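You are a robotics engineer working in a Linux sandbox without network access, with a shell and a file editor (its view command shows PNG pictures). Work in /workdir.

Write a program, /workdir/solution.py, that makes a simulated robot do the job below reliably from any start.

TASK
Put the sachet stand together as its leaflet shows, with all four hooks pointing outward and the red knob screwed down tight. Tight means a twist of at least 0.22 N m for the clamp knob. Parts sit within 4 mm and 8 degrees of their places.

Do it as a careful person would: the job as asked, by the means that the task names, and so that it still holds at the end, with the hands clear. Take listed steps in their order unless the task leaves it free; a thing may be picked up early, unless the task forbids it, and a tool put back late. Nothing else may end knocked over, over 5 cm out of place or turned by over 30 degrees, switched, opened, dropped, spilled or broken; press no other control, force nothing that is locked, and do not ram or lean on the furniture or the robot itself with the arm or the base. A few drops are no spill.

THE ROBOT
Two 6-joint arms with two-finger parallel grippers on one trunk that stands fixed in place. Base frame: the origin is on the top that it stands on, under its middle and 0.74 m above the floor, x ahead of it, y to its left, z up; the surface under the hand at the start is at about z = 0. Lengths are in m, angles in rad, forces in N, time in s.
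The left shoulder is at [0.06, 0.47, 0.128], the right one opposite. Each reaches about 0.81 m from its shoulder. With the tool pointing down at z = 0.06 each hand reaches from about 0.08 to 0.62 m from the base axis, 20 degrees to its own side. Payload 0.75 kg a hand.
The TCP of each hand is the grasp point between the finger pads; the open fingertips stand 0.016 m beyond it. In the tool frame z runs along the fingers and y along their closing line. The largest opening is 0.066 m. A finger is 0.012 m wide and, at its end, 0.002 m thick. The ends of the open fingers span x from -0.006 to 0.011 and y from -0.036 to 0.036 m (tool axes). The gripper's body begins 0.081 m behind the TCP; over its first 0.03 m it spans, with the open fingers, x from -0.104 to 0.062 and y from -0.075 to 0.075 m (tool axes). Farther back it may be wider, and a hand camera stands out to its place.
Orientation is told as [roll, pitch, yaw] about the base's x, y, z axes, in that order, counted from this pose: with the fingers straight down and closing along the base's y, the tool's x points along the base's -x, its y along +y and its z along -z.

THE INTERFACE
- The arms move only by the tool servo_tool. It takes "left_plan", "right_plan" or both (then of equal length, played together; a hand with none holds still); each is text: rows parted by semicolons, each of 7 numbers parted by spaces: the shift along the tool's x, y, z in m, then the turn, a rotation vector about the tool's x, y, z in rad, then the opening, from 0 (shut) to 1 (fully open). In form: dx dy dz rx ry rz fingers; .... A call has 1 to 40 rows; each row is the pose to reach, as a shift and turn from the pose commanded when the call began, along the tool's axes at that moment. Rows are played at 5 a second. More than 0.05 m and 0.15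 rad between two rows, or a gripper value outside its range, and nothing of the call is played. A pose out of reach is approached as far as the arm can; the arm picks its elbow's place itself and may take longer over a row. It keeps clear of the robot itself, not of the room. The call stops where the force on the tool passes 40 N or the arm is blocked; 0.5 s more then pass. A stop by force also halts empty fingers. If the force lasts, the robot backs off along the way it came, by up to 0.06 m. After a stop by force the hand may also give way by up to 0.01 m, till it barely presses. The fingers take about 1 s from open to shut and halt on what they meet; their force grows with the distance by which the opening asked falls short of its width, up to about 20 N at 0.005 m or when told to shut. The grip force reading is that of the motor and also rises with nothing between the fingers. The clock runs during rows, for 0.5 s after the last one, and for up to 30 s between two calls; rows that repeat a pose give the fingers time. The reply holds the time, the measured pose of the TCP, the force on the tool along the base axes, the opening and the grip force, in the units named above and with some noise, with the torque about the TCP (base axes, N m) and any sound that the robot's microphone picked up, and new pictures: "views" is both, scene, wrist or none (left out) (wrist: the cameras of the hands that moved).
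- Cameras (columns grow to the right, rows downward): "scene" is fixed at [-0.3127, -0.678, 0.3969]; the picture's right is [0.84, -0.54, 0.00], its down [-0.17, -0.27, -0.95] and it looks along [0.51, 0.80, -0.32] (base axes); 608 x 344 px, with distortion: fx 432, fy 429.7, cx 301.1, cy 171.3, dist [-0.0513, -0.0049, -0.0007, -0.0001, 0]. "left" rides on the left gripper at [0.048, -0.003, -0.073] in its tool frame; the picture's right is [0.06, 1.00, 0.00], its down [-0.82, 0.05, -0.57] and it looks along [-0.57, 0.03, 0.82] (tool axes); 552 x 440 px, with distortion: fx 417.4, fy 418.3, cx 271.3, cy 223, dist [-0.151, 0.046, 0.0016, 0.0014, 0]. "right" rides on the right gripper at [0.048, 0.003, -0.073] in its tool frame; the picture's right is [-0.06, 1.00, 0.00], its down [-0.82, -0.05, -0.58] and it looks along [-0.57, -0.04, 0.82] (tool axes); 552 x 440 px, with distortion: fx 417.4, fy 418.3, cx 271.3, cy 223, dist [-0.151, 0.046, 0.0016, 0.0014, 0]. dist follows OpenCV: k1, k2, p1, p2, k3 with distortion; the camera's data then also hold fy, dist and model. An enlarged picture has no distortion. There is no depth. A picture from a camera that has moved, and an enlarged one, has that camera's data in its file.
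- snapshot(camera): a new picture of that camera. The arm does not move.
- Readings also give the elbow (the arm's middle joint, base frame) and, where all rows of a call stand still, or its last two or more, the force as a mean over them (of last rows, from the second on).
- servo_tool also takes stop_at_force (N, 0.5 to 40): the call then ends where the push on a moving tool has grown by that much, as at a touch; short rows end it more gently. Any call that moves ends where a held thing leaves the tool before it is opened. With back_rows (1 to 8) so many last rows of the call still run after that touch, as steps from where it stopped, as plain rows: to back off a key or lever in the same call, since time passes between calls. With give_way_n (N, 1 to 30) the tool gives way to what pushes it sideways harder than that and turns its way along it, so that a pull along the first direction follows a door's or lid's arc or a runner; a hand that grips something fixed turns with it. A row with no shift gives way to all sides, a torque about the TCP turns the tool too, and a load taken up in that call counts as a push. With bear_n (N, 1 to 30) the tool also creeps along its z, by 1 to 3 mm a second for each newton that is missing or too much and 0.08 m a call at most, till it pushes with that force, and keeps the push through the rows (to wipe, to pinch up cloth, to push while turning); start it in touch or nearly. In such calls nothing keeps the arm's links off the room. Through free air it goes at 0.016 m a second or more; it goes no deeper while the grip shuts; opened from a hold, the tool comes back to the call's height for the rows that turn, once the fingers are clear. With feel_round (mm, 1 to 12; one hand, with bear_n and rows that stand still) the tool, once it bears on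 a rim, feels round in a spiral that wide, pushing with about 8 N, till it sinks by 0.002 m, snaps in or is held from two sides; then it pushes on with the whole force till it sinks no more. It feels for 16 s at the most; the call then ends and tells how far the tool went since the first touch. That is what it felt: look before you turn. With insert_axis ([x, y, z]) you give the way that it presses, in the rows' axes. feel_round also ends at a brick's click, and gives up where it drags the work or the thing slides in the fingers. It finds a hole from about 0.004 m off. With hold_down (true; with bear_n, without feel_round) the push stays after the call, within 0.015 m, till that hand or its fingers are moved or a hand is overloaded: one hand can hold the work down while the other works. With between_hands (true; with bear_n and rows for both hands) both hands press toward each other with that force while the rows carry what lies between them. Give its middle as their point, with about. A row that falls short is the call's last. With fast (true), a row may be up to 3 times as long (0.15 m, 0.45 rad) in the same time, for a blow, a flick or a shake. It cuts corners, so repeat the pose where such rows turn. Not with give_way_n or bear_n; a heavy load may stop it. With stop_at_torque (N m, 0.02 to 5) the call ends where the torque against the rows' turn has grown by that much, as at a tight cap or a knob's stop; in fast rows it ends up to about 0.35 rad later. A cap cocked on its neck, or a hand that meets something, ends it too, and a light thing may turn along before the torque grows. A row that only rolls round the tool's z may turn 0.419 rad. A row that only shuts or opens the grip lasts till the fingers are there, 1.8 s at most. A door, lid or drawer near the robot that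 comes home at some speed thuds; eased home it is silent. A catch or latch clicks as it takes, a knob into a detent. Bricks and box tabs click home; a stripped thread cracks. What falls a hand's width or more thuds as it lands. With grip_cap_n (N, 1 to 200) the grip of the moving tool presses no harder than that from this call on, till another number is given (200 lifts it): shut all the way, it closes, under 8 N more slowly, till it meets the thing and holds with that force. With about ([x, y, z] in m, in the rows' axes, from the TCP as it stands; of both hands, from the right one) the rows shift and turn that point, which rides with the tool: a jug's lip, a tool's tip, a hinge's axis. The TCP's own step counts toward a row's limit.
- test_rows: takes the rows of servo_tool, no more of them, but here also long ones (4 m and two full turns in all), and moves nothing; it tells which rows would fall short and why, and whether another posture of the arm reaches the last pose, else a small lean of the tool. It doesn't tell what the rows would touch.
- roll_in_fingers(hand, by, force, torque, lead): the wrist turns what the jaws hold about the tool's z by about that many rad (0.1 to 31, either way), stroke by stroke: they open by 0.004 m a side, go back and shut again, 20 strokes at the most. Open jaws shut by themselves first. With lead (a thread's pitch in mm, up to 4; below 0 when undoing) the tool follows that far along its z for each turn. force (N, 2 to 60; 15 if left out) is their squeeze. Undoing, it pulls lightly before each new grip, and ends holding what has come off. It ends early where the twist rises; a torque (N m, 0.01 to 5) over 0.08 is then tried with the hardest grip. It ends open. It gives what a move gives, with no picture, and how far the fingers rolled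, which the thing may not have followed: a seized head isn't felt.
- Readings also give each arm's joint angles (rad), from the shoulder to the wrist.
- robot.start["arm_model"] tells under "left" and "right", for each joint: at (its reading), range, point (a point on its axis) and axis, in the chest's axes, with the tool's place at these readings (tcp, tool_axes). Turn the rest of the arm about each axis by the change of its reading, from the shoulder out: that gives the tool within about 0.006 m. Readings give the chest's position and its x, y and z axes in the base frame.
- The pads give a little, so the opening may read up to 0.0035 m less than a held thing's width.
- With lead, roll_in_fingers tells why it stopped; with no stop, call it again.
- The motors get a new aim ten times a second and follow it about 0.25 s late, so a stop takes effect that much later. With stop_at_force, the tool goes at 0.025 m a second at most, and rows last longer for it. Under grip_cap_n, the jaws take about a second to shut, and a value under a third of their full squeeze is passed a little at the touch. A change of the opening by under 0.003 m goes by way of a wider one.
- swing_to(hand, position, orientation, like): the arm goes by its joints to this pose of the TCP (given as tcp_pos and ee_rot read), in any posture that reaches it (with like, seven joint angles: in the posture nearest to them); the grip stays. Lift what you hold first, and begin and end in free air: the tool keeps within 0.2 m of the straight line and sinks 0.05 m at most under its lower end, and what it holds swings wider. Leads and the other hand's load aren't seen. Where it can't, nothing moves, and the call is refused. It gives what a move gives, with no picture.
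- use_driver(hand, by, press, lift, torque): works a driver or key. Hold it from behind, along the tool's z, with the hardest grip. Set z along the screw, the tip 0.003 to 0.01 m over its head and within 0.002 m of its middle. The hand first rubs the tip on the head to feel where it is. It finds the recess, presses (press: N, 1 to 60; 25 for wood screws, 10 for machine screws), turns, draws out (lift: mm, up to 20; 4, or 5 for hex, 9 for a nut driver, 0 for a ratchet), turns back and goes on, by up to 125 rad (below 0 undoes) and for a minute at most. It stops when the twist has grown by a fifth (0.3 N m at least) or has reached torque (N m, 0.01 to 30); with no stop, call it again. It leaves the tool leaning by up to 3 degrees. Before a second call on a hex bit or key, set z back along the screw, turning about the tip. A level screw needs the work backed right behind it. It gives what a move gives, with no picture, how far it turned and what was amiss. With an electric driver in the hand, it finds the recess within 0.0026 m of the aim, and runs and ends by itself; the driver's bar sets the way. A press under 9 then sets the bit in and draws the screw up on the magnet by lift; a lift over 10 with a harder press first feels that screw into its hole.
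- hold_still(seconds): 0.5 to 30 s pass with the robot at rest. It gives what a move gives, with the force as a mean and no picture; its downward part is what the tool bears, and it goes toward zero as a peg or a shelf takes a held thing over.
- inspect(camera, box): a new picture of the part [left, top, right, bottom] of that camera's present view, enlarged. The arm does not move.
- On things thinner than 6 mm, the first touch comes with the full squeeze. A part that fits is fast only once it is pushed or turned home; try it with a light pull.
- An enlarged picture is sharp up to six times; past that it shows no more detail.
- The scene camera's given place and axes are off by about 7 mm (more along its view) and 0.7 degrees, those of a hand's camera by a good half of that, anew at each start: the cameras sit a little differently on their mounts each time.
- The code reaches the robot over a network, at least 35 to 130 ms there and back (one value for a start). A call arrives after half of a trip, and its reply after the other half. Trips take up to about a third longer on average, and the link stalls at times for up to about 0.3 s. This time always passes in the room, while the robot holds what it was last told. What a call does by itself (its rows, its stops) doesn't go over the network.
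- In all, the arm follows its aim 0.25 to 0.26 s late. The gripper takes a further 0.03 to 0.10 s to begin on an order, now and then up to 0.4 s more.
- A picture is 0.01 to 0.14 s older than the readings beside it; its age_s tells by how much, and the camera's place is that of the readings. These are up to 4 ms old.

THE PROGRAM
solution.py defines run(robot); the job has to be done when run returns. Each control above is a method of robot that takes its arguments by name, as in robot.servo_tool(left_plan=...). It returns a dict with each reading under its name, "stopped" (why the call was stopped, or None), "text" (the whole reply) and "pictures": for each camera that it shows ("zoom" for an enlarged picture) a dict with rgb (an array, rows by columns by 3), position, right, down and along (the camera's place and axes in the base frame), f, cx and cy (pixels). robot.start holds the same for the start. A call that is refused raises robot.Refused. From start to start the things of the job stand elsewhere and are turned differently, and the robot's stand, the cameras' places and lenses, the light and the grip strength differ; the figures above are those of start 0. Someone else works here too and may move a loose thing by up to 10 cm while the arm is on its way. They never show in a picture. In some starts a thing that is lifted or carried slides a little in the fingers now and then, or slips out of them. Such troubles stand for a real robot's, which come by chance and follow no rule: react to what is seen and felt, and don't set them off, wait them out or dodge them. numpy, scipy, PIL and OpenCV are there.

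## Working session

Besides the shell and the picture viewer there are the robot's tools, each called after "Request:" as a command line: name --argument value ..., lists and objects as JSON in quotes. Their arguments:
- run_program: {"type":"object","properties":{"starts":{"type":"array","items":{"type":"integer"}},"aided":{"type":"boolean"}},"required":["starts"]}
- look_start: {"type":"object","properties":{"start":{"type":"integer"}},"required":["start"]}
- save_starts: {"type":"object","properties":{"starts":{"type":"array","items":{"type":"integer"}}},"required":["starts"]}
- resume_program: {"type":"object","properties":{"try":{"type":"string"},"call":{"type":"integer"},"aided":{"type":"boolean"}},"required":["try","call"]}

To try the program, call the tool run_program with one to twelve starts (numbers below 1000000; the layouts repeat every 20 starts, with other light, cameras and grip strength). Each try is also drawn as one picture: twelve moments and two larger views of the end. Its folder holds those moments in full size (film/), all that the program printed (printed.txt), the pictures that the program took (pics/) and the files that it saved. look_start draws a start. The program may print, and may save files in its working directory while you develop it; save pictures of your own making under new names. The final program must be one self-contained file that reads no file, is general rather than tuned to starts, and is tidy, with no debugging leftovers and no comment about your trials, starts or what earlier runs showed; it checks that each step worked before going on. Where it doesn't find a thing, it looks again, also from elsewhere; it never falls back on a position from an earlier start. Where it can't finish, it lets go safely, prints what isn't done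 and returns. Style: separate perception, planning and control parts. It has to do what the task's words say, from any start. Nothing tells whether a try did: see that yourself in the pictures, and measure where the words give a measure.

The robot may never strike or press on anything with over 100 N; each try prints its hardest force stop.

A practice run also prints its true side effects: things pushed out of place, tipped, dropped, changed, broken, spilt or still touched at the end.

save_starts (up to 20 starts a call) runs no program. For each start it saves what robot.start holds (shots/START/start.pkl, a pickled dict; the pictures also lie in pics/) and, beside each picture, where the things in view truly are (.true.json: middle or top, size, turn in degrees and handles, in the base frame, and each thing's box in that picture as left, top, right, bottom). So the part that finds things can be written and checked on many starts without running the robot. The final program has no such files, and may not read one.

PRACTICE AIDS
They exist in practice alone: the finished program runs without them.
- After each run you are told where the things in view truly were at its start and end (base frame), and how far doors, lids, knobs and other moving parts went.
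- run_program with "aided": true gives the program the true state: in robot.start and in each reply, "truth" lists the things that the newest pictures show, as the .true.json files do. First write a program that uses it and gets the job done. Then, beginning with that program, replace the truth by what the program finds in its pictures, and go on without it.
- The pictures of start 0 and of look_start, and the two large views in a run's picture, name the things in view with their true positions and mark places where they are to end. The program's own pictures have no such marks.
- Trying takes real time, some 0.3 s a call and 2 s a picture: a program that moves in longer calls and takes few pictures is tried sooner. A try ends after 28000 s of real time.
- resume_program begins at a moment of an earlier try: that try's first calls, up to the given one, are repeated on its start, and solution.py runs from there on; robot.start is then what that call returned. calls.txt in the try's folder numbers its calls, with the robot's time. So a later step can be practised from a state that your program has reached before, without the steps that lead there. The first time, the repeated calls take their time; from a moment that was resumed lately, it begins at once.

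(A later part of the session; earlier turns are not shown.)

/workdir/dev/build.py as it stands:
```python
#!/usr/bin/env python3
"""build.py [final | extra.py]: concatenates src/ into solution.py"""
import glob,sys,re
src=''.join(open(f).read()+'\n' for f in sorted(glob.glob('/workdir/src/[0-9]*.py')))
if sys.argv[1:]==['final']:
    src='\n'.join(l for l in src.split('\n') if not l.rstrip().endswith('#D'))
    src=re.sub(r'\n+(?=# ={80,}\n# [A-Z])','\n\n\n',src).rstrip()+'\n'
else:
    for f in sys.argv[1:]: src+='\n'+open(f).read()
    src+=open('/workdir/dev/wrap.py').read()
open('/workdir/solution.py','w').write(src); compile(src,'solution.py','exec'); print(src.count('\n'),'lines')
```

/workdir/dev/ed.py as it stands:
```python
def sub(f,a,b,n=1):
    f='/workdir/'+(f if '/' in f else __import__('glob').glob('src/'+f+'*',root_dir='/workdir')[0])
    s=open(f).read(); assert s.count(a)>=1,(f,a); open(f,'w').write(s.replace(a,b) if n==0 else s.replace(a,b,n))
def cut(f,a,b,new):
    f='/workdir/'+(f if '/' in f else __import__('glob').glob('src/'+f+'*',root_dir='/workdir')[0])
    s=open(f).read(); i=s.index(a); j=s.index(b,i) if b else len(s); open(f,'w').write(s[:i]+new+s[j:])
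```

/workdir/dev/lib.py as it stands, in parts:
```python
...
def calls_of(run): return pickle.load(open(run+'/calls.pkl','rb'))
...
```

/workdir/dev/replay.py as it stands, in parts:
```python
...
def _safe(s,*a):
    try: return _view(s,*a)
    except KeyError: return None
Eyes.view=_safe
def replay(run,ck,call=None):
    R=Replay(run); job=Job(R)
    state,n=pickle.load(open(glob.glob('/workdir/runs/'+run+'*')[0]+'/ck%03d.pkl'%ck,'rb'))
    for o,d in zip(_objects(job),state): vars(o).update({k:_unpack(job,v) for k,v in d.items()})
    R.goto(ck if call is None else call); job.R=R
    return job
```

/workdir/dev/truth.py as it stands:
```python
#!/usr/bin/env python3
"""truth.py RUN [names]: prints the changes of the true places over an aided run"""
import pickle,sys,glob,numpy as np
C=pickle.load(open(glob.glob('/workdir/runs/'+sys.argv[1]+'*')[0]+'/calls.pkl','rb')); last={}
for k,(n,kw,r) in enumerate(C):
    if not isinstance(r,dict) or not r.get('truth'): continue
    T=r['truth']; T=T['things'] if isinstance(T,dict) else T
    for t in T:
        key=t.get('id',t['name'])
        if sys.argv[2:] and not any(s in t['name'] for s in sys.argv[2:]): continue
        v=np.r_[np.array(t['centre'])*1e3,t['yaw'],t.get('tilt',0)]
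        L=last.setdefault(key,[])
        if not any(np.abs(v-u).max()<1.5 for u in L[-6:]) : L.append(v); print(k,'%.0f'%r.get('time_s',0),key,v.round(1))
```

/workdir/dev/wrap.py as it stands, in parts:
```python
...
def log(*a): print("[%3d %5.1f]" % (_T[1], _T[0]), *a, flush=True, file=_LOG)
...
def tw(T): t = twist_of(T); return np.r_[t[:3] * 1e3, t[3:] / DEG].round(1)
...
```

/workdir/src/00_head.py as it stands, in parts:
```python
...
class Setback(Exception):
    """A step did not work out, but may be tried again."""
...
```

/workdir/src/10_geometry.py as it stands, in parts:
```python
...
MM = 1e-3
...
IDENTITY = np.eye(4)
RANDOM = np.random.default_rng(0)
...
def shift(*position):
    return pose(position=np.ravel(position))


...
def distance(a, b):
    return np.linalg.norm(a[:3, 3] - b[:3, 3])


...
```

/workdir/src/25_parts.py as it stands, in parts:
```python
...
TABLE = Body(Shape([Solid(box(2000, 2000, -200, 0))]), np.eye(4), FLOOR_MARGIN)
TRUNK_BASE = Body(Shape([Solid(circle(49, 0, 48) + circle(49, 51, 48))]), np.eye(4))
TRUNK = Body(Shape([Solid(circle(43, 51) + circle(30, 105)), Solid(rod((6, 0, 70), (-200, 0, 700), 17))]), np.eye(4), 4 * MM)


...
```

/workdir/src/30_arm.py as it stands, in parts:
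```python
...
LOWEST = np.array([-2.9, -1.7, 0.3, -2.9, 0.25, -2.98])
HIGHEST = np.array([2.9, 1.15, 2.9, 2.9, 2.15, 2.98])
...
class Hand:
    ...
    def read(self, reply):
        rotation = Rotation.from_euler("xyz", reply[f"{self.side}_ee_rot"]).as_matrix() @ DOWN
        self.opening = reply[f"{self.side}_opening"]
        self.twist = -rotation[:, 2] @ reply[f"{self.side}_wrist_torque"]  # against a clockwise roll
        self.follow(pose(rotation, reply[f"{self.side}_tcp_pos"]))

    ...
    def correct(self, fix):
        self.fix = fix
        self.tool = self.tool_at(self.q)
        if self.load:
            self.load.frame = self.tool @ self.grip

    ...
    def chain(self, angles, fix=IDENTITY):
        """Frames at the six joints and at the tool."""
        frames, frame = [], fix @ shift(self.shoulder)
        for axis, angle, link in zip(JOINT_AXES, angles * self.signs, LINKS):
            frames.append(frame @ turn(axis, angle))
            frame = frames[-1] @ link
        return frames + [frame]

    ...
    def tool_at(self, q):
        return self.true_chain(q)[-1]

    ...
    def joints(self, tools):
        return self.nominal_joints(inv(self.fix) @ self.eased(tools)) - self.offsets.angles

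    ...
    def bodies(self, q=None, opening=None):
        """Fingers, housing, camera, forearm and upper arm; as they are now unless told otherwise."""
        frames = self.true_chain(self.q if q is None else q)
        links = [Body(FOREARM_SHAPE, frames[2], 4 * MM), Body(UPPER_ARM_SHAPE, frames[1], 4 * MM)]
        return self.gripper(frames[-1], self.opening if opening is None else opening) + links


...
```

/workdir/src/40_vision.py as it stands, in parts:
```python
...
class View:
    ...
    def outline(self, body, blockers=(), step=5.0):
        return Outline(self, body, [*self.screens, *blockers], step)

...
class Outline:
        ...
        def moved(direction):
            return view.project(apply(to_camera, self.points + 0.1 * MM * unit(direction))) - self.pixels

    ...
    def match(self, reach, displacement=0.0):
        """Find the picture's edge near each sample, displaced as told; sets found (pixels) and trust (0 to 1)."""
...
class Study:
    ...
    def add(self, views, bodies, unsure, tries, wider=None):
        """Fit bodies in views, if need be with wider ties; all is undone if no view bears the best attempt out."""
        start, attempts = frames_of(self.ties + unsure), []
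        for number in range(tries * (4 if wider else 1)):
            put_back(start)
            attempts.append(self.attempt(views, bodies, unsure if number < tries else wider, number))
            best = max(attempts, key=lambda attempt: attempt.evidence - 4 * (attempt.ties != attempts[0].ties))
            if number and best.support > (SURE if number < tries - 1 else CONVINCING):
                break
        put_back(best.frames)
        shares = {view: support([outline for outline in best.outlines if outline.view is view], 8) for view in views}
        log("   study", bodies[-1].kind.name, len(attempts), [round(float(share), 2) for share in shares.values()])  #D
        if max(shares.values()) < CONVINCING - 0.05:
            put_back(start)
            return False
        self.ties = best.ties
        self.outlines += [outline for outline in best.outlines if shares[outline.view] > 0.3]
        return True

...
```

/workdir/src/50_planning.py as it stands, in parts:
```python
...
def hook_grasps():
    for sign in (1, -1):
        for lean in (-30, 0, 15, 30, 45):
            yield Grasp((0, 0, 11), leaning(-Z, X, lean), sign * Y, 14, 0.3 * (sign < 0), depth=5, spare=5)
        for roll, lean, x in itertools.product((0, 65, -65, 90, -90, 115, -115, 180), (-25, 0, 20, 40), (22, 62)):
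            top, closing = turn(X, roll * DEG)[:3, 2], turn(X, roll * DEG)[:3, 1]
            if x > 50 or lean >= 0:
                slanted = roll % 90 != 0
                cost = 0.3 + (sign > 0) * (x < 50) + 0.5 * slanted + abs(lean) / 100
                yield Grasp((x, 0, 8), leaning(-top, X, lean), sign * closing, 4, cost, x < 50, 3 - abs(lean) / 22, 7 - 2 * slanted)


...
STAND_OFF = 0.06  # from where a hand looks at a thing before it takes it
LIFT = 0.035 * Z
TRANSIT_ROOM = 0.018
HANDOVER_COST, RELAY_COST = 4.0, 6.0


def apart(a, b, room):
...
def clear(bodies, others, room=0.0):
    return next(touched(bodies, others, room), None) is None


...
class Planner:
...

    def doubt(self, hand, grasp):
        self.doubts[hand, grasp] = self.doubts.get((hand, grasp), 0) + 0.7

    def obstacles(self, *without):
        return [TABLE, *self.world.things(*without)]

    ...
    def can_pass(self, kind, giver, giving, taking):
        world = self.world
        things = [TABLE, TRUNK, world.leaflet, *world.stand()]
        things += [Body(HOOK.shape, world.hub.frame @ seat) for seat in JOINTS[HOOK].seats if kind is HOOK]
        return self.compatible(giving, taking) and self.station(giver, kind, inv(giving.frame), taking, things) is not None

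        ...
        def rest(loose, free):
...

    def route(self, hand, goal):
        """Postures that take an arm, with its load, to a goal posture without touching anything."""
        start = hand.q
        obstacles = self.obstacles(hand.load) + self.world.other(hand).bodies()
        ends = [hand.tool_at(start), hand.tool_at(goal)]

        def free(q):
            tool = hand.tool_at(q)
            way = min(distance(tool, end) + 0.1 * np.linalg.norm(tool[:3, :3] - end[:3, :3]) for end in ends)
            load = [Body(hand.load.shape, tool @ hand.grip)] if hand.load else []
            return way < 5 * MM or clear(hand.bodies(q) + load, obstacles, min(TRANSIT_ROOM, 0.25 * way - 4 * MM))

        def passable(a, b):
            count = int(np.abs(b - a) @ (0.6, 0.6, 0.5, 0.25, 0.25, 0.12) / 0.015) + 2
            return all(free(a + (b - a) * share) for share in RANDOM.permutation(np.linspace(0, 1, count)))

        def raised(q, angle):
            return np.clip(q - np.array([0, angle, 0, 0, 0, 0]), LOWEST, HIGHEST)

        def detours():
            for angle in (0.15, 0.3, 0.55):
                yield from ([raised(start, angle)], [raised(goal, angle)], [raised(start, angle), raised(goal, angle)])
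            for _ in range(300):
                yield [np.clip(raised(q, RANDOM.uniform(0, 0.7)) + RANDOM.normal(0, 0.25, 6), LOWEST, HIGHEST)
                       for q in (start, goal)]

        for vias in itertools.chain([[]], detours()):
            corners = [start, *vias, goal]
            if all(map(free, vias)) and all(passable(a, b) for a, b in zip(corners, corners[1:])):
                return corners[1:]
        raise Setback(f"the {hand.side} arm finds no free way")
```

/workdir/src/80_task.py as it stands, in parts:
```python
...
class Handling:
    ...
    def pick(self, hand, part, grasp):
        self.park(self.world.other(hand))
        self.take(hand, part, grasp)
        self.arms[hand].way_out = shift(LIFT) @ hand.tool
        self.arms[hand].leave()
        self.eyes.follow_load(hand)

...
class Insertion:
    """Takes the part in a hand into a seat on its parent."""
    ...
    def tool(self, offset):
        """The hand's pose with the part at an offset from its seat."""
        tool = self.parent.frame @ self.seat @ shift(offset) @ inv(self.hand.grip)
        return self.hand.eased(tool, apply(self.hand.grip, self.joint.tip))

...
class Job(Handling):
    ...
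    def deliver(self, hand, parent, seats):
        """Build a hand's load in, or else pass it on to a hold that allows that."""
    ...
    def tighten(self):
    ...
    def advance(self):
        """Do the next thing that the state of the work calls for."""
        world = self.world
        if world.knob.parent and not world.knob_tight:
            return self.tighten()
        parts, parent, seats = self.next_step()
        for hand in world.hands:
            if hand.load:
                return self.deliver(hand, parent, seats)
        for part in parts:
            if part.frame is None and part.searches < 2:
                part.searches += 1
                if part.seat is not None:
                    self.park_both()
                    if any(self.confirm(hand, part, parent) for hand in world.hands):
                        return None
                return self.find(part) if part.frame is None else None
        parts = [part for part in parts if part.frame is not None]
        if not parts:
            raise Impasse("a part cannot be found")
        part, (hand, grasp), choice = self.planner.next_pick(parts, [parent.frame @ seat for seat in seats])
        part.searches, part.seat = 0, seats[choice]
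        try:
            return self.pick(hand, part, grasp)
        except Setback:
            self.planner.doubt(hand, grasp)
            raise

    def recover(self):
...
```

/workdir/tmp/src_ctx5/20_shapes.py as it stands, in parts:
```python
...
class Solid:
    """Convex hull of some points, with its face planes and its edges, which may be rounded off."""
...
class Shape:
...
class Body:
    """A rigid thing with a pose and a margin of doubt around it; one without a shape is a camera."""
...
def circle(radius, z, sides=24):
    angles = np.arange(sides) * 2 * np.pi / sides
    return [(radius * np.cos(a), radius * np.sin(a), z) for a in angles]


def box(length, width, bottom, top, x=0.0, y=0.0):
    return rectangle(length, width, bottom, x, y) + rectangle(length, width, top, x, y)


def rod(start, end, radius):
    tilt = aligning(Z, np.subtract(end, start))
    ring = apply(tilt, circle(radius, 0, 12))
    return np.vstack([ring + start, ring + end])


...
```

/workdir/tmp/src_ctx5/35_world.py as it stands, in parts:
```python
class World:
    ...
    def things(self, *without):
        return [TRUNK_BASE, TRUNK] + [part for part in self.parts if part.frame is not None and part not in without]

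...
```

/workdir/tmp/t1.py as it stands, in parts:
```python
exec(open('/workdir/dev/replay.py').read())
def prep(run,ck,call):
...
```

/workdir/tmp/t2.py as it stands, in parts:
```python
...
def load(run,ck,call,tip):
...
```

```bash
cd /workdir && cp -r src tmp/src_017; cat > dev/sum.py <<'E'
#!/usr/bin/env python3
"""sum.py RUN: short digest of each start's log"""
import sys,glob,re
for d in sorted(glob.glob('/workdir/runs/'+sys.argv[1]+'*'),key=lambda d:int(d.split('start')[-1])):
    out=[]; L=open(d+'/log.txt').read().split('\n')
    for k,l in enumerate(L):
        m=re.match(r'\[\s*(\d+)\s+[\d.]+\] (.*)',l)
        if not m: continue
        n,t=m.groups()
        if t.startswith('plan'): w=t.split(); out.append('|%s:%s%s'%(n,w[2],w[3][0].upper()))
        elif t.startswith('pass on'): out.append('>table' if t.endswith('None') else '>hand')
        elif t.startswith('SETBACK'): out.append('!!%s(%s)'%(n,t[8:60]))
        elif t.startswith('cpu') or t.startswith('Trace'): out.append(t[:40])
        elif t.startswith('knob gap'): gap=t.split()[-1]; out.append(gap)
        elif t.startswith('twists'):
            v=t.strip(']').split()[-2:]
            if len(t.split())>3: out.append('tw(%s)'%' '.join(v))
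    print(d.split('/')[-1],' '.join(out)[:1100],open(d+'/printed.txt').read().strip()[-200:])
E
python3 dev/sum.py 017
```

```text
017_start1 |41:postL |90:hubL |157:knobR 6.5 5.4 4.3 3.2 2.1 1.1 tw(0.28 0.5) 0.0 |303:hookR |361:hookR |401:hookL !!421(the left arm finds no free way) !!425(the left arm finds no free way) !!429(the left arm finds no free way) !!433(the left arm finds no free way) !!437(the left arm finds no free way) !!441(the left arm finds no free way) |472:hookR cpu 494 s, pictures 202 
017_start2 |41:postL |91:hubL |132:knobL 6.4 5.5 4.3 3.2 2.2 1.1 tw(0.32 0.45) 0.1 |270:hookR >table |298:hookR |339:hookR !!343(the hook is not where it was) |357:hookR >hand |424:hookR |466:hookR cpu 401 s, pictures 192 
017_start5 |41:postL |98:hubR |145:knobL >hand 6.7 5.6 4.4 3.4 2.2 1.2 tw(0.3 0.51) 0.4 |304:hookL |351:hookR |395:hookR >table |423:hookL |465:hookR cpu 518 s, pictures 187 
017_start8 |41:postL |84:hubL |124:knobL 6.5 5.5 4.4 3.2 2.2 1.1 tw(0.24 0.4) 0.3 |315:hookR >table |339:hookR !!340(the right arm stopped: it fell short) |340:hookR !!342(the right arm stopped: it fell short) |342:hookR !!344(the right arm stopped: it fell short) |344:hookR |406:hookR >hand |467:hookR |509:hookR !!513(the hook is not where it was) |529:hookR >table |557:hookR cpu 630 s, pictures 239 
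```

View /workdir/runs/017_start8/film.png

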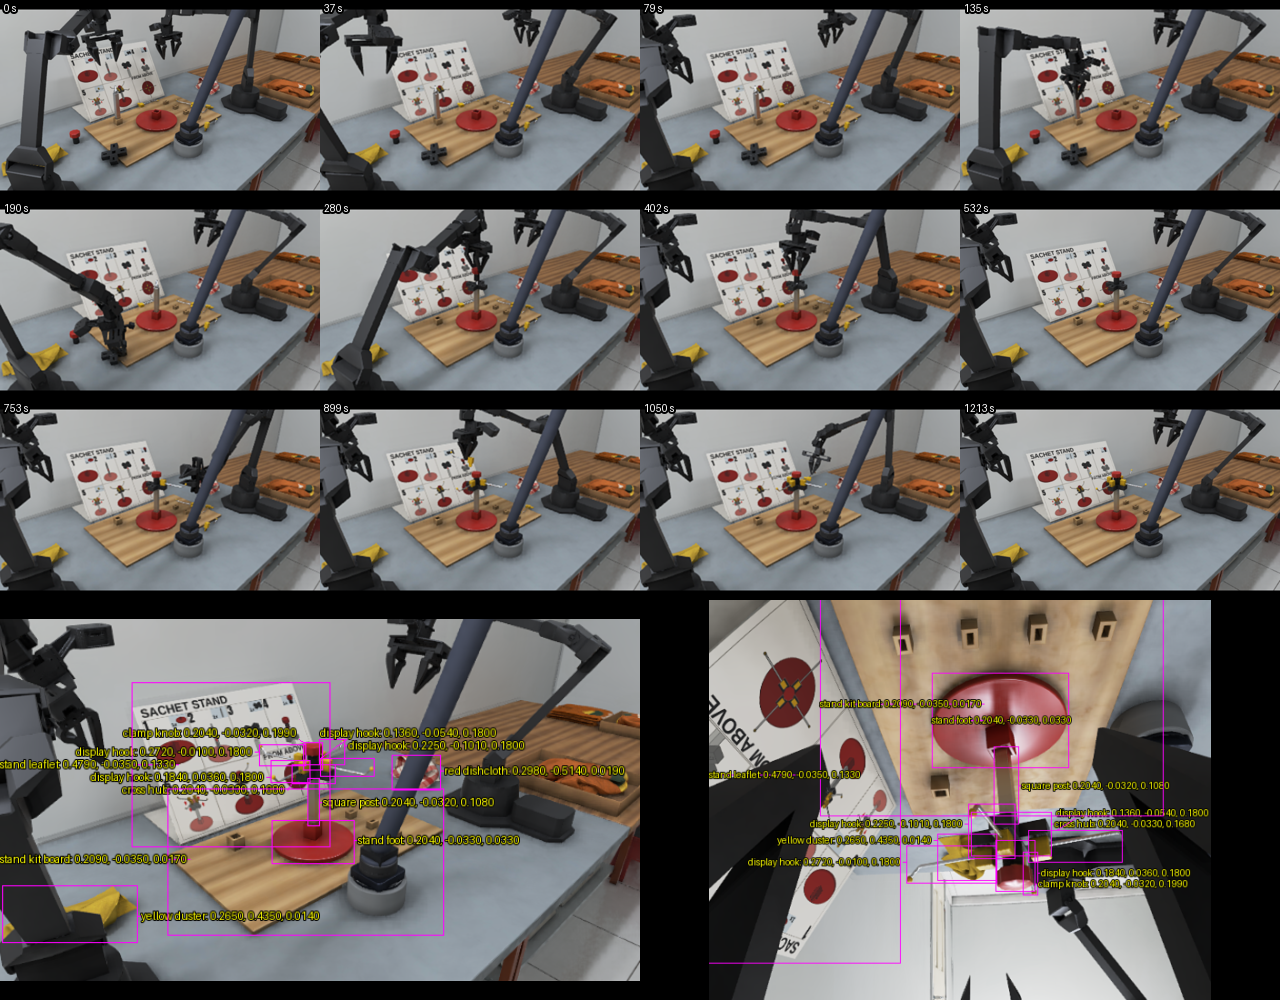

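```bash
cd /workdir && sed -n '/^\[339/,/^\[346/p' runs/017_start8/log.txt | cut -c1-420 | grep -v "^left\|^right\|^chest\|^time" | head -14; echo; sed -n '/^\[509/,/^\[529/p' runs/017_start8/log.txt | cut -c1-150 | head -20; echo;  sed -n '/^\[339/,/^\[357/p' runs/017_start2/log.txt | cut -c1-150 | tail -22|head -16; sed -n '/^\[401/,/^\[425/p' runs/017_start1/log.txt | cut -c1-150 | tail -22 | head -18
```

```text
[339 620.2] CHECKPOINT step
[339 620.2] plan 13.7 hook right [22,-3,7|0.0,-0.9,-0.4|x+1.0] goal 2
[340 642.8] time_s: 642.8
[340 642.8] SETBACK the right arm stopped: it fell short
[340 642.8] CHECKPOINT step
[340 642.8] plan 15.2 hook right [22,-3,7|0.0,-0.9,-0.4|x+1.0] goal 2
[342 650.5] time_s: 650.5
[342 650.5] SETBACK the right arm stopped: it fell short
[342 650.5] CHECKPOINT step
[342 650.5] plan 16.7 hook right [22,-3,7|0.0,-0.9,-0.4|x+1.0] goal 2
[344 657.6] time_s: 657.6
[344 657.6] SETBACK the right arm stopped: it fell short
[344 657.6] CHECKPOINT step
[344 657.6] plan 17.6 hook right [21,-2,8|-0.3,-0.9,-0.0|x+0.9] goal 3

[509 940.0]    study hook 2 [0.84]
[509 940.0]    study hook 2 [0.83]
[509 940.0]    study hook 2 [0.87]
[509 940.0]    study hook 2 [0.74, 0.78, 0.56]
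[509 940.0]    fix right [-1.6  0.4  1.9  0.2 -0.1  0.2] [array([-0.3, -0. , -0.5,  0. , -0.1,  0.1]), array([-0.1, -0.2, -0. , -0. ,  0. , -0. ])]
[509 940.0] seat hook [0.6 0.6 0.1 0.8 0.7 1. ]
[509 940.0] CHECKPOINT step
[509 940.0] plan 7.2 hook right [62,-3,8|0.0,-1.0,-0.0|x-1.0] goal 0
[513 954.1]    study hook 12 [0.45]
[513 954.1] follow hook [0. 0. 0. 0. 0. 0.]
[513 954.1] SETBACK the hook is not where it was
[513 954.1] CHECKPOINT step
[519 960.0]    study hook 2 [0.82]
[519 960.0]    study hook 2 [0.84]
[519 960.0]    study hook 2 [0.83]
[519 960.0]    study hook 16 [0.01, 0.09, 0.15]
[523 976.4]    study hook 2 [0.83]
[523 976.4]    study hook 2 [0.84]
[523 976.4]    study hook 2 [0.85]
[523 976.4]    study hook 16 [0.03, 0.03, 0.09]

[339 590.5]    study knob 2 [0.88]
[339 590.5]    study knob 2 [0.92]
[339 590.5]    study hook 2 [0.82, 0.66]
[339 590.5]    fix right [-0.2 -1.5  0.8 -0.3  0.  -0.3] [array([ 0. , -0.6,  0.7, -0. ,  0. ,  0. ])]
[339 590.5] seat hook [ 0.5  0.3 -0.  -0.4  0.4  0.6]
[339 590.5] CHECKPOINT step
[339 590.5] plan 7.6 hook right [61,-2,8|-0.3,-0.9,-0.0|x-0.9] goal 0
[343 606.6]    study hook 12 [0.49]
[343 606.6] follow hook [0. 0. 0. 0. 0. 0.]
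[343 606.6] SETBACK the hook is not where it was
[343 606.6] CHECKPOINT step
[349 613.0]    study hook 2 [0.9]
[349 613.0]    study hook 2 [0.89]
[349 613.0]    study hook 2 [0.9]
[349 613.0]    study hook 16 [0.22, 0.2, 0.18]
[353 623.6]    study hook 2 [0.87]
[401 702.4]    study hook 2 [0.82]
[401 702.4]    study hook 2 [0.81]
[401 702.4]    study hook 16 [0.44, 0.62]
[401 702.4]    fix right [ 0.  -1.6  0.6 -0.5 -0.1 -0.2] [array([ 0.2, -0.3,  0.3,  0. ,  0. , -0. ])]
[401 702.4] seat hook [ 0.3 -0.3  0.2 -0.1  0.4  0.4]
[401 702.4] CHECKPOINT step
[401 702.4] plan 7.8 hook left [21,-1,8|-0.6,-0.7,-0.3|x-0.8] goal 0
[407 726.1]    study hook 2 [0.71]
[407 726.1] follow hook [ 1.1  0.1 -0.5  2.6  0.2 -1.6]
[409 729.5]    settled left [ 0.6 -0.6 -0.2  1.4 -2.6 -1.3]
[411 730.6]    study hook 2 [0.73]
[411 730.6] follow hook [-0.2 -0.6 -0.1  0.2 -0.2  0.8]
[415 735.8]    settled left [-0.8  0.9 -2.5  8.3  7.9 -1.3]
[416 737.0] closed left 2.5 4.0
[421 740.3]    study hook 10 [0.72, 0.62, 0.67]
[421 740.3] load hook [-0.1  0.4 -0.5  1.1 -0.1 -0.4]
[421 740.3]    fix left [ 0.8 -0.9  0.5  0.4 -0.1 -0.3] [array([-0.3, -0.3, -0. ,  0. , -0.1, -0. ]), array([-0.1, -0.4, -0.1,  0. , -0. , -0. ])]
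[421 740.3] CHECKPOINT step
```

```bash
cd /workdir && python3 - <<'E' 2>&1 | cut -c1-400
exec(open('/workdir/dev/lib.py').read())
C=calls_of('runs/017_start8')
for k in (340,342):
    t=C[k][2]['text']; print([l for l in t.split('\n') if not l.startswith(('left','chest','time'))][-3:], C[k][2]['stopped'], C[k][2]['right_joint angles'])
E
python3 - <<'E'
from PIL import Image; import glob
fs=glob.glob('/workdir/runs/017_start8/s513*')+glob.glob('/workdir/runs/017_start2/s343*')+glob.glob('/workdir/runs/017_start1/s401*')
ims=[Image.open(f) for f in fs]; W=Image.new('RGB',(1160,880)); W.paste(ims[0],(0,0)); W.paste(ims[1],(560,0)); W.paste(ims[2],(0,440)); W.save('/workdir/tmp/a.png')
E
```

```text
['right_elbow: [0.0289, -0.2014, 0.2742]', "right hand out of reach, approached as far as the arm can: row 5 (row 5: the arm would meet the robot's body; short by 0.003 m and 0.017 rad)", "right joints allow a turn about the tool's z of: [2.967, -2.094]"] None [1.672, 0.873, 0.0, 0.733, -0.398, 1.552, 0.021]
['right_elbow: [0.0327, -0.2017, 0.2749]', "right hand out of reach, approached as far as the arm can: row 1 (row 1: the arm would meet the robot's body; short by 0.006 m and 0.017 rad)", "right joints allow a turn about the tool's z of: [2.967, -2.094]"] None [1.672, 0.876, 0.0, 0.724, -0.408, 1.555, 0.023]
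```

View /workdir/tmp/a.png

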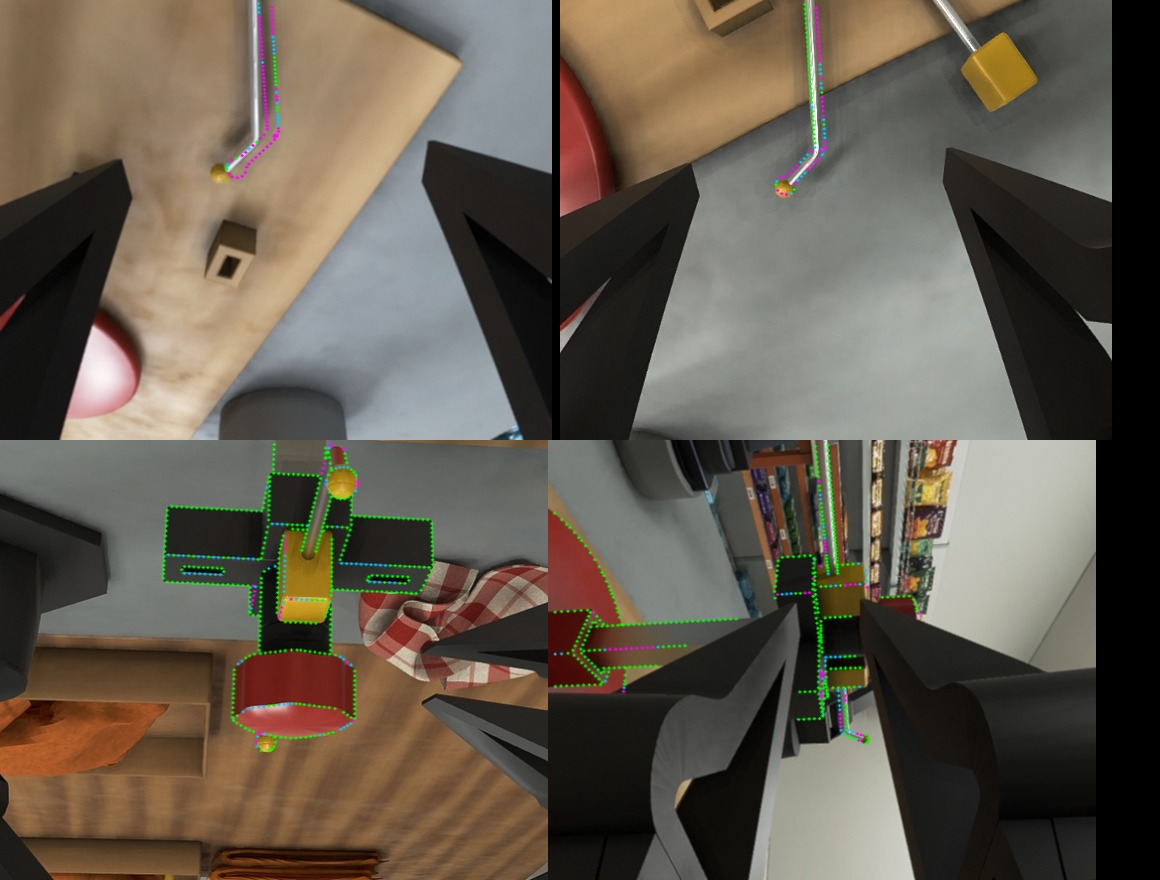

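```bash
cd /workdir && cat > tmp/t5.py <<'E'
exec(open('/workdir/dev/replay.py').read())
def gap(a,b):
    lo,hi=-.03,.2
    for _ in range(12):
        m=(lo+hi)/2
        if apart(Body(a.shape,a.frame),Body(b.shape,b.frame),m): lo=m
        else: hi=m
    return round(lo*1e3)
job=replay('017_start8',342); h=job.world.hands[1]
print(h.q,[gap(b,TRUNK) for b in h.bodies()],[gap(b,TRUNK_BASE) for b in h.bodies()],'tool',tw(h.tool), 'wrist',h.chain(h.q)[3][:3,3])
job=replay('017_start1',421); w=job.world; h=w.hands[0]; h.correct(IDENTITY); P=job.planner
ins=Insertion(job,h,w.hub,h.load.seat); goal=h.joints(ins.tool(ins.joint.hover)); print(h.q,goal)
def name(t): return t.kind.name if hasattr(t,'kind') else 'table' if t is TABLE else 'trunk'
for q in (h.q,goal):
    B=h.bodies(q)+[Body(h.load.shape,h.tool_at(q)@h.grip)]
    print([(i,name(t),gap(b,t)) for i,b in enumerate(B) for t in P.obstacles(h.load) if gap(b,t)<25])
E
python3 tmp/t5.py 2>&1 | cut -c1-500
```

```text
[ 1.673  0.876  0.722 -0.408  1.556  0.023] [55, 72, 23, 32, 15, 170] [48, 67, 58, 76, 177, 200] tool [  81.9  104.6   84.6 -121.   104.9  -22.9] wrist [0.002 0.095 0.266]
[ 1.475  0.775  1.146 -0.865  0.951 -1.015] [0.697 0.655 1.068 1.252 1.579 0.101]
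[(0, 'board', 21), (1, 'board', 21), (2, 'post', 19), (2, 'hub', 8), (2, 'hook', 19), (3, 'hub', 13), (3, 'hook', 20), (6, 'board', 20), (6, 'foot', 22)]
[(6, 'post', 23), (6, 'hub', 12), (6, 'knob', 9), (6, 'hook', 20), (6, 'hook', 20)]
```

```bash
cd /workdir && python3 - <<'E'
exec(open('dev/ed.py').read())
cut('50','    def route(','','''    def route(self, hand, goal):
        """Postures that take an arm, with its load, to a goal posture without touching anything."""
        obstacles = self.obstacles(hand.load) + self.world.other(hand).bodies()
        for care in (1.0, 0.5, 0.2):
            corners = Passage(hand, goal, obstacles, care).find()
            if corners:
                return corners[1:]
        raise Setback(f"the {hand.side} arm finds no free way")


class Passage:
    """Search for a way between two postures; care scales the room that is kept, which shrinks towards both ends."""

    def __init__(self, hand, goal, obstacles, care):
        self.hand, self.obstacles, self.care = hand, obstacles, care
        self.start, self.goal = hand.q, goal
        self.ends = [hand.tool_at(hand.q), hand.tool_at(goal)]

    def free(self, q):
        hand, tool = self.hand, self.hand.tool_at(q)
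        way = min(distance(tool, end) + 0.1 * np.linalg.norm(tool[:3, :3] - end[:3, :3]) for end in self.ends)
        load = [Body(hand.load.shape, tool @ hand.grip)] if hand.load else []
        room = min(TRANSIT_ROOM * self.care, 0.25 * way * self.care - 4 * MM / np.sqrt(self.care))
        return way < 5 * MM or clear(hand.bodies(q) + load, self.obstacles, room)

    @staticmethod
    def length(a, b):
        return np.abs(b - a) @ (0.6, 0.6, 0.5, 0.25, 0.25, 0.12)

    def passable(self, *corners):
        return all(self.free(a + (b - a) * share) for a, b in zip(corners, corners[1:])
                   for share in RANDOM.permutation(np.linspace(0, 1, int(self.length(a, b) / 0.015) + 2)))

    @staticmethod
    def raised(q, angle):
        return np.clip(q - np.array([0, angle, 0, 0, 0, 0]), LOWEST, HIGHEST)

    def neighbour(self, q):
        if RANDOM.random() < 0.5:
            return self.raised(q + RANDOM.normal(0, 0.2, 6), RANDOM.uniform(0, 0.5))
        tool = shift(RANDOM.normal(0.01 * Z, 0.025)) @ self.hand.tool_at(q) @ shift(-RANDOM.uniform(0, STAND_OFF) * Z)
        return np.clip(self.hand.joints(tool), LOWEST, HIGHEST)

    def shortened(self, corners):
        for k in range(len(corners) - 1, 1, -1):
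            if self.passable(corners[0], corners[k]):
                return corners[:1] + self.shortened(corners[k:])
        return corners[:1] + self.shortened(corners[1:]) if corners else []

    def find(self):
        """Corners of a way: straight, over the top, or where paths that grow from both ends meet; else None."""
        start, goal = self.start, self.goal
        tops = [(self.raised(start, angle), self.raised(goal, angle)) for angle in (0.15, 0.3, 0.55)]
        for vias in [(), *(vias for top in tops for vias in (top[:1], top[1:], top))]:
            if self.passable(start, *vias, goal):
                return [start, *vias, goal]
        paths = [[start]], [[goal]]
        for k in range(300):
            own, other = paths[k % 2], paths[1 - k % 2]
            path = own[RANDOM.integers(len(own))]
            q = self.neighbour(path[-1])
            if self.passable(q, path[-1]):
                own.append([*path, q])
                nearest = min(other, key=lambda rest: self.length(rest[-1], q))
                if self.passable(q, nearest[-1]):
                    return self.shortened((own[-1] + nearest[::-1])[::-1 if k % 2 else 1])
        return None
''')
sub('50','return [TABLE, *self.world.things(*without)]','return [TABLE, TRUNK_ZONE, *self.world.things(*without)]')
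sub('50','things = [TABLE, TRUNK, world.leaflet','things = [TABLE, TRUNK_ZONE, world.leaflet')
sub('25','''TRUNK = Body(Shape([Solid(circle(43, 51) + circle(30, 105)), Solid(rod((6, 0, 70), (-200, 0, 700), 17))]), np.eye(4), 4 * MM)
''','''POLE = Solid(rod((6, 0, 70), (-200, 0, 700), 17))
TRUNK = Body(Shape([Solid(circle(43, 51) + circle(30, 105)), POLE]), IDENTITY, 4 * MM)
TRUNK_ZONE = Body(Shape([POLE]), IDENTITY, 22 * MM)  # the robot does not let its arms come nearer
''')
sub('50','''    def doubt(self, hand, grasp):
        self.doubts[hand, grasp] = self.doubts.get((hand, grasp), 0) + 0.7''','''    def doubt(self, hand, grasp):
        self.doubts[hand, grasp] = 2 * self.doubts.get((hand, grasp), 0) + 1.5''')
sub('50','cost = 0.3 + (sign > 0) * (x < 50) +','cost = 0.3 + ((sign > 0) if x < 50 else 0.4 * (sign < 0)) +')
sub('40','''if outline.view is view], 8) for''','''if outline.view is view], 2 + 2 * len(views)) for''')
sub('80','''        part.searches, part.seat = 0, seats[choice]
        try:
            return self.pick(hand, part, grasp)
        except Setback:
            self.planner.doubt(hand, grasp)
            raise
''','''        part.searches, part.seat = 0, None
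        try:
            self.pick(hand, part, grasp)
        except Setback:
            self.planner.doubt(hand, grasp)
            raise
        part.seat = seats[choice]
''')
sub('80','''                        return None
                return self.find(part) if part.frame is None else None
''','''                        return
                if part.frame is None:
                    self.find(part)
                return
''')
sub('80','''            return self.tighten()
''','''            self.tighten()
            return
''')
sub('80','''                return self.deliver(hand, parent, seats)
''','''                self.deliver(hand, parent, seats)
                return
''')
E
cat > tmp/t5.py <<'E'
exec(open('/workdir/dev/replay.py').read())
job=replay('017_start1',421); w=job.world; h=w.hands[0]; h.correct(IDENTITY); P=job.planner
ins=Insertion(job,h,w.hub,h.load.seat); goal=h.joints(ins.tool(ins.joint.hover))
for k in range(4):
  for care in (1,.5,.2):
    t=time.time(); c=Passage(h,goal,P.obstacles(h.load)+w.other(h).bodies(),care).find(); print(care,c and len(c),c and round(sum(Passage.length(a,b) for a,b in zip(c,c[1:])),2),round(time.time()-t,1),end=' | ')
  print()
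E
python3 tmp/t5.py 2>&1 | cut -c1-500; python3 dev/build.py
```

```text
1 6 3.26 6.0 | 0.5 4 2.8 2.8 | 0.2 4 2.17 2.3 | 
1 5 2.49 10.3 | 0.5 4 4.07 4.2 | 0.2 5 2.8 2.5 | 
1 5 5.17 15.6 | 0.5 4 2.68 2.6 | 0.2 5 3.3 1.7 | 
1 4 2.72 4.2 | 0.5 5 2.61 3.7 | 0.2 5 2.72 0.9 | 
2287 lines
```

```bash
cd /workdir && python3 - <<'E'
exec(open('dev/ed.py').read())
sub('50','''        return way < 5 * MM or clear(hand.bodies(q) + load, self.obstacles, room)''',
'''        clutter = TABLE.moved(shift(np.clip(0.3 * (way - 0.1), 0, CLUTTER_HEIGHT) * Z))
        return way < 5 * MM or clear(hand.bodies(q) + load, [clutter, WALL, *self.obstacles], room)''')
sub('50','TRANSIT_ROOM = 0.018\n','TRANSIT_ROOM = 0.018\nCLUTTER_HEIGHT = 0.05  # of whatever else may lie on the table\n')
sub('25','TRUNK_BASE = ','WALL = Body(Shape([Solid(box(200, 2000, 0, 1000, 780))]), IDENTITY)\nTRUNK_BASE = ')
E
python3 dev/build.py; timeout 300 python3 dev/mock.py 18
```

```text
2290 lines
18 | post L 0.4 | hub L 0.3 | knob L 0.3 | hook R 6.6 | hook L 6.2 | hook R 4.3 | hook R 3.0  cpu 50 motion 234
```

Request:
run_program --starts '[0,6,7,9,15,19]' --aided true

```text
start 0: the program ran to its end; ended at 964 s after 483 calls; force stops 0; side effects: none; picture: runs/018_start0/film.png
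truly, at the start (base frame, m): stand foot middle [0.164, 0.015, 0.033], turned -90.0 degrees; square post middle [0.294, 0.145, 0.092], turned -90.0 degrees; cross hub middle [0.119, 0.192, 0.017], turned 177.0 degrees; display hook middle [0.104, -0.168, 0.029], turned -90.0 degrees; display hook middle [-0.005, -0.199, 0.007], turned -139.0 degrees; display hook middle [0.259, -0.141, 0.016], turned -107.0 degrees; display hook middle [0.289, -0.029, 0.016], turned 40.0 degrees; clamp knob middle [0.296, -0.074, 0.033], turned -74.0 degrees; stand leaflet middle [0.483, -0.012, 0.133], turned -89.0 degrees; stand kit board middle [0.209, 0.015, 0.017], turned -90.0 degrees; red dishcloth middle [0.298, -0.464, 0.019]; yellow duster middle [0.264, 0.485, 0.014]
truly, at the end (base frame, m): stand foot middle [0.164, 0.015, 0.033], turned -90.0 degrees; square post middle [0.164, 0.015, 0.108], turned -89.0 degrees; cross hub middle [0.164, 0.015, 0.168], turned 180.0 degrees; display hook middle [0.092, 0.015, 0.18], turned -179.0 degrees; display hook middle [0.235, 0.014, 0.18], turned 0.0 degrees; display hook middle [0.163, -0.056, 0.18], turned -91.0 degrees; display hook middle [0.164, 0.087, 0.18], turned 90.0 degrees; clamp knob middle [0.164, 0.015, 0.199], turned 103.0 degrees; red dishcloth middle [0.298, -0.464, 0.019]; yellow duster middle [0.264, 0.485, 0.014]; stand kit board middle [0.209, 0.015, 0.017], turned -90.0 degrees

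start 6: the program ran to its end; ended at 685 s after 116 calls; force stops 1, the hardest at 40 N; side effects: none; picture: runs/018_start6/film.png
truly, at the start (base frame, m): stand foot middle [0.314, 0.015, 0.033], turned -90.0 degrees; square post middle [0.444, 0.145, 0.092], turned -90.0 degrees; cross hub middle [0.316, 0.233, 0.017], turned -105.0 degrees; display hook middle [0.418, -0.097, 0.016], turned -174.0 degrees; display hook middle [0.437, -0.199, 0.016], turned -145.0 degrees; display hook middle [0.439, 0.055, 0.016], turned -59.0 degrees; display hook middle [0.161, -0.218, 0.007], turned -112.0 degrees; clamp knob middle [0.492, 0.134, 0.033], turned 20.0 degrees; stand kit board middle [0.359, 0.015, 0.017], turned -90.0 degrees; stand leaflet middle [0.629, 0.015, 0.133], turned -90.0 degrees; red dishcloth middle [0.448, -0.464, 0.019]; yellow duster middle [0.415, 0.485, 0.014]
truly, at the end (base frame, m): stand foot middle [0.287, 0.087, 0.033], turned -79.0 degrees; square post middle [0.246, 0.421, 0.019], turned 6.0 degrees; cross hub middle [0.247, 0.302, 0.017], turned -94.0 degrees; display hook middle [0.411, -0.003, 0.016], turned -163.0 degrees; display hook middle [0.449, -0.1, 0.016], turned -134.0 degrees; display hook middle [0.402, 0.15, 0.016], turned -48.0 degrees; display hook middle [0.161, -0.218, 0.007], turned -112.0 degrees; clamp knob middle [0.438, 0.238, 0.033], turned 31.0 degrees; yellow duster middle [0.415, 0.485, 0.014]; red dishcloth middle [0.448, -0.464, 0.019]; stand kit board middle [0.331, 0.096, 0.017], turned -79.0 degrees
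Giving up: a part cannot be found.
Not done: post not in place, hub not in place, knob not in place, hook not in place, hook not in place, hook not in place, hook not in place, knob not tight.

start 7: the program ran to its end; ended at 1128 s after 571 calls; force stops 0; side effects: none; picture: runs/018_start7/film.png
truly, at the start (base frame, m): stand foot middle [0.215, -0.003, 0.033], turned -54.0 degrees; square post middle [0.394, 0.095, 0.092], turned -90.0 degrees; cross hub middle [0.269, 0.186, 0.017], turned 52.0 degrees; display hook middle [0.214, -0.265, 0.014], turned 81.0 degrees; display hook middle [0.435, -0.159, 0.016], turned 82.0 degrees; display hook middle [0.339, -0.244, 0.016], turned -104.0 degrees; display hook middle [0.158, -0.262, 0.01], turned -82.0 degrees; clamp knob middle [0.417, 0.279, 0.024], turned -97.0 degrees; stand kit board middle [0.309, -0.035, 0.017], turned -90.0 degrees; stand leaflet middle [0.579, -0.035, 0.133], turned -90.0 degrees; yellow duster middle [0.365, 0.435, 0.014]; red dishcloth middle [0.398, -0.514, 0.019]
truly, at the end (base frame, m): stand foot middle [0.215, -0.003, 0.033], turned -54.0 degrees; square post middle [0.215, -0.003, 0.108], turned -54.0 degrees; cross hub middle [0.215, -0.003, 0.168], turned 34.0 degrees; display hook middle [0.274, 0.037, 0.18], turned 34.0 degrees; display hook middle [0.157, -0.044, 0.18], turned -146.0 degrees; display hook middle [0.176, 0.056, 0.18], turned 123.0 degrees; display hook middle [0.256, -0.063, 0.18], turned -55.0 degrees; clamp knob middle [0.215, -0.003, 0.199], turned -170.0 degrees; yellow duster middle [0.365, 0.435, 0.014]; red dishcloth middle [0.398, -0.514, 0.019]; stand kit board middle [0.309, -0.035, 0.017], turned -90.0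 degrees

start 9: the program ran to its end; ended at 1033 s after 542 calls; force stops 0; side effects: none; picture: runs/018_start9/film.png
truly, at the start (base frame, m): stand foot middle [0.255, -0.056, 0.033], turned -91.0 degrees; square post middle [0.386, 0.073, 0.092], turned -91.0 degrees; cross hub middle [0.282, 0.232, 0.013], turned 88.0 degrees; display hook middle [0.223, -0.222, 0.016], turned -95.0 degrees; display hook middle [0.337, 0.095, 0.016], turned -127.0 degrees; display hook middle [0.437, -0.002, 0.016], turned -22.0 degrees; display hook middle [0.373, -0.311, 0.011], turned 138.0 degrees; clamp knob middle [0.431, 0.055, 0.033], turned -35.0 degrees; stand kit board middle [0.3, -0.056, 0.017], turned -91.0 degrees; stand leaflet middle [0.569, -0.059, 0.133], turned -91.0 degrees; yellow duster middle [0.365, 0.435, 0.014]; red dishcloth middle [0.398, -0.514, 0.019]
truly, at the end (base frame, m): stand foot middle [0.254, -0.056, 0.033], turned -91.0 degrees; square post middle [0.254, -0.055, 0.108], turned 180.0 degrees; cross hub middle [0.254, -0.056, 0.168], turned -92.0 degrees; display hook middle [0.183, -0.053, 0.18], turned 178.0 degrees; display hook middle [0.326, -0.058, 0.18], turned -1.0 degrees; display hook middle [0.252, -0.127, 0.18], turned -91.0 degrees; display hook middle [0.256, 0.016, 0.18], turned 89.0 degrees; clamp knob middle [0.254, -0.056, 0.199], turned 90.0 degrees; yellow duster middle [0.365, 0.435, 0.014]; red dishcloth middle [0.398, -0.514, 0.019]; stand kit board middle [0.299, -0.056, 0.017], turned -91.0 degrees

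start 15: the program ran to its end; ended at 1174 s after 591 calls; force stops 0; side effects: none; picture: runs/018_start15/film.png
truly, at the start (base frame, m): stand foot middle [0.164, 0.015, 0.033], turned -90.0 degrees; square post middle [0.294, 0.145, 0.092], turned -90.0 degrees; cross hub middle [0.098, 0.277, 0.015], turned 82.0 degrees; display hook middle [0.065, -0.162, 0.012], turned -34.0 degrees; display hook middle [0.157, -0.223, 0.012], turned 98.0 degrees; display hook middle [0.223, -0.172, 0.016], turned -17.0 degrees; display hook middle [0.302, -0.216, 0.016], turned -91.0 degrees; clamp knob middle [0.181, 0.35, 0.024], turned -54.0 degrees; stand leaflet middle [0.478, -0.021, 0.133], turned -91.0 degrees; stand kit board middle [0.209, 0.015, 0.017], turned -90.0 degrees; red dishcloth middle [0.298, -0.464, 0.019]; yellow duster middle [0.264, 0.485, 0.014]
truly, at the end (base frame, m): stand foot middle [0.164, 0.015, 0.033], turned -90.0 degrees; square post middle [0.164, 0.015, 0.108], turned -90.0 degrees; cross hub middle [0.165, 0.015, 0.168], turned -1.0 degrees; display hook middle [0.236, 0.014, 0.18], turned -1.0 degrees; display hook middle [0.163, -0.056, 0.18], turned -91.0 degrees; display hook middle [0.166, 0.086, 0.18], turned 90.0 degrees; display hook middle [0.093, 0.016, 0.18], turned 180.0 degrees; clamp knob middle [0.164, 0.015, 0.199], turned 10.0 degrees; red dishcloth middle [0.298, -0.464, 0.019]; yellow duster middle [0.264, 0.485, 0.014]; stand kit board middle [0.209, 0.015, 0.017], turned -90.0 degrees; stand leaflet middle [0.478, -0.021, 0.133], turned -91.0 degrees

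start 19: the program ran to its end; ended at 933 s after 493 calls; force stops 0; side effects: none; picture: runs/018_start19/film.png
truly, at the start (base frame, m): stand foot middle [0.301, -0.004, 0.033], turned -92.0 degrees; square post middle [0.436, 0.121, 0.092], turned -92.0 degrees; cross hub middle [0.383, 0.202, 0.017], turned 71.0 degrees; display hook middle [0.236, -0.238, 0.013], turned 83.0 degrees; display hook middle [0.13, -0.242, 0.007], turned -133.0 degrees; display hook middle [0.304, -0.168, 0.016], turned -169.0 degrees; display hook middle [0.413, -0.064, 0.016], turned 59.0 degrees; clamp knob middle [0.477, 0.114, 0.033], turned 3.0 degrees; stand kit board middle [0.346, -0.006, 0.017], turned -92.0 degrees; red dishcloth middle [0.448, -0.464, 0.019]; stand leaflet middle [0.629, 0.015, 0.133], turned -90.0 degrees
truly, at the end (base frame, m): stand foot middle [0.301, -0.004, 0.033], turned -92.0 degrees; square post middle [0.301, -0.004, 0.108], turned -92.0 degrees; cross hub middle [0.301, -0.004, 0.168], turned -1.0 degrees; display hook middle [0.302, 0.068, 0.18], turned 90.0 degrees; display hook middle [0.229, -0.003, 0.18], turned 179.0 degrees; display hook middle [0.299, -0.075, 0.18], turned -91.0 degrees; display hook middle [0.372, -0.005, 0.18], turned -1.0 degrees; clamp knob middle [0.301, -0.004, 0.199], turned 142.0 degrees; yellow duster middle [0.415, 0.485, 0.014]; red dishcloth middle [0.448, -0.464, 0.019]
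```

```bash
cd /workdir; python3 dev/sum.py 018; sed -n '/^\[ 41.*CHECK/,/^\[ 8[0-9]/p' runs/018_start6/log.txt | grep -v "^right\|^chest\|^left_[oej]\|^left_fi\|^left_w" | cut -c1-190 | head -40; python3 dev/truth.py 018_start6 post board | head -12
```

```text
018_start0 |41:postL |82:hubL |119:knobR 6.6 5.5 4.4 3.3 2.3 1.3 tw(0.37 0.47) 0.0 |250:hookL !!291(the hook is not seen in the hand) |326:hookR |369:hookR |411:hookR cpu 491 s, pictures 189 
018_start6 |41:postL !!58(the post has left the hand) !!63(the left arm stopped: stopped in row 8 (left hand): ) cpu 3126 s, pictures 49 Giving up: a part cannot be found.
Not done: post not in place, hub not in place, knob not in place, hook not in place, hook not in place, hook not in place, hook not in place, knob not tight.
018_start7 |41:postL |85:hubL |133:knobL >hand 6.6 5.7 4.5 3.5 2.4 1.2 tw(0.31 0.45) 0.2 |294:hookR >hand |367:hookR |411:hookR >table |438:hookL |485:hookR >hand cpu 543 s, pictures 205 
018_start9 |41:postL |111:hubL |162:knobL >table |189:knobR 6.7 5.4 4.3 3.2 2.1 1.0 tw(0.26 0.48) 0.2 |339:hookR |378:hookR |420:hookL |477:hookR cpu 438 s, pictures 189 
018_start15 |41:postL |83:hubL |121:knobL >hand 6.6 5.6 4.5 3.4 2.3 1.3 tw(0.36 0.55) 0.0 |284:hookR |374:hookR >hand !!412(the fingers missed the hook) >hand |470:hookR |522:hookR cpu 598 s, pictures 210 
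018_start19 |41:postL |94:hubL |135:knobL 6.5 5.4 4.3 3.2 2.1 1.0 tw(0.33 0.54) 0.0 |285:hookL |329:hookR |380:hookR |423:hookR cpu 424 s, pictures 173 
[ 41  89.7] CHECKPOINT step
[ 41  89.7] plan 0.6 post left [2,0,109|0.3,-0.0,-0.9|x+0.9] goal 0
[ 45 125.4]    study post 12 [0.71]
[ 45 125.4] follow post [-0.8  0.2  0.3 -0.1  0.2 -0.8]
[ 47 129.3]    settled left [ 0.6  1.2 -2.5  4.   8.5 -1.7]
[ 49 130.3]    study post 2 [0.79]
[ 49 130.3] follow post [ 0.6  0.1  0.1  0.1 -0.2  0.5]
[ 52 134.9]    settled left [ 0.4  0.8 -0.8 -1.2  3.6 -3.4]
[ 53 136.2] closed left 15.2 16.0
[ 58 138.9] SETBACK the post has left the hand
[ 58 138.9] CHECKPOINT step
[ 63 142.9] time_s: 142.9
left_tcp_pos: [0.3941, 0.2299, 0.1849]
left_force: [-10.5, 6.6, -2.8]
left joints allow a turn about the tool's z of: [1.047, -4.887]
stops so far: 1, the hardest at 40 N
stopped in row 8 (left hand): the force on the tool passed its limit at 40 N (the readings are from after the stop); the commanded pose is now the measured one
[ 63 142.9] SETBACK the left arm stopped: stopped in row 8 (left hand): the force on the tool passed its limit at 40 N (the readings are from after the stop); the commanded pose is now the m
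[ 63 142.9] CHECKPOINT step
[ 70 149.3] search post 0.42 [   8.4 -373.9    7.8   11.4   89.9  -11.3]
[ 70 149.3] search post 0.42 [ 234.6 -181.9   18.6   -3.2   90.3   14.8]
[ 70 149.3] search post 0.32 [143.3 325.4   8.1  63.6  71.9 -64.4]
[ 72 149.3] search post 0.29 [ -18.3 -377.9    8.1   -3.6   87.4    4.6]
[ 72 149.3] search post 0.29 [ -33.3 -351.2    7.2    0.6   91.    -1.5]
[ 75 212.6] search post 0.39 [ 409.9  362.5    8.1  124.4   21.7 -125.1]
[ 78 248.5] search post 0.4 [517.3 136.7  19.4  65.1  77.9 -63.7]
[ 81 284.4] search post 0.55 [501.3  57.4  16.9  50.7  87.3 -72.7]
0 0 square post [444. 145.  92. -90.   0.]
0 0 stand kit board [359.  15.  17. -90.   0.]
63 143 square post [401. 231.  98. -81.   1.]
63 143 stand kit board [340.  89.  17. -81.   0.]
65 146 square post [240. 304. 209. -29.  24.]
65 146 stand kit board [331.  96.  17. -79.   0.]
66 148 square post [246. 421.  19.   6. 100.]
```

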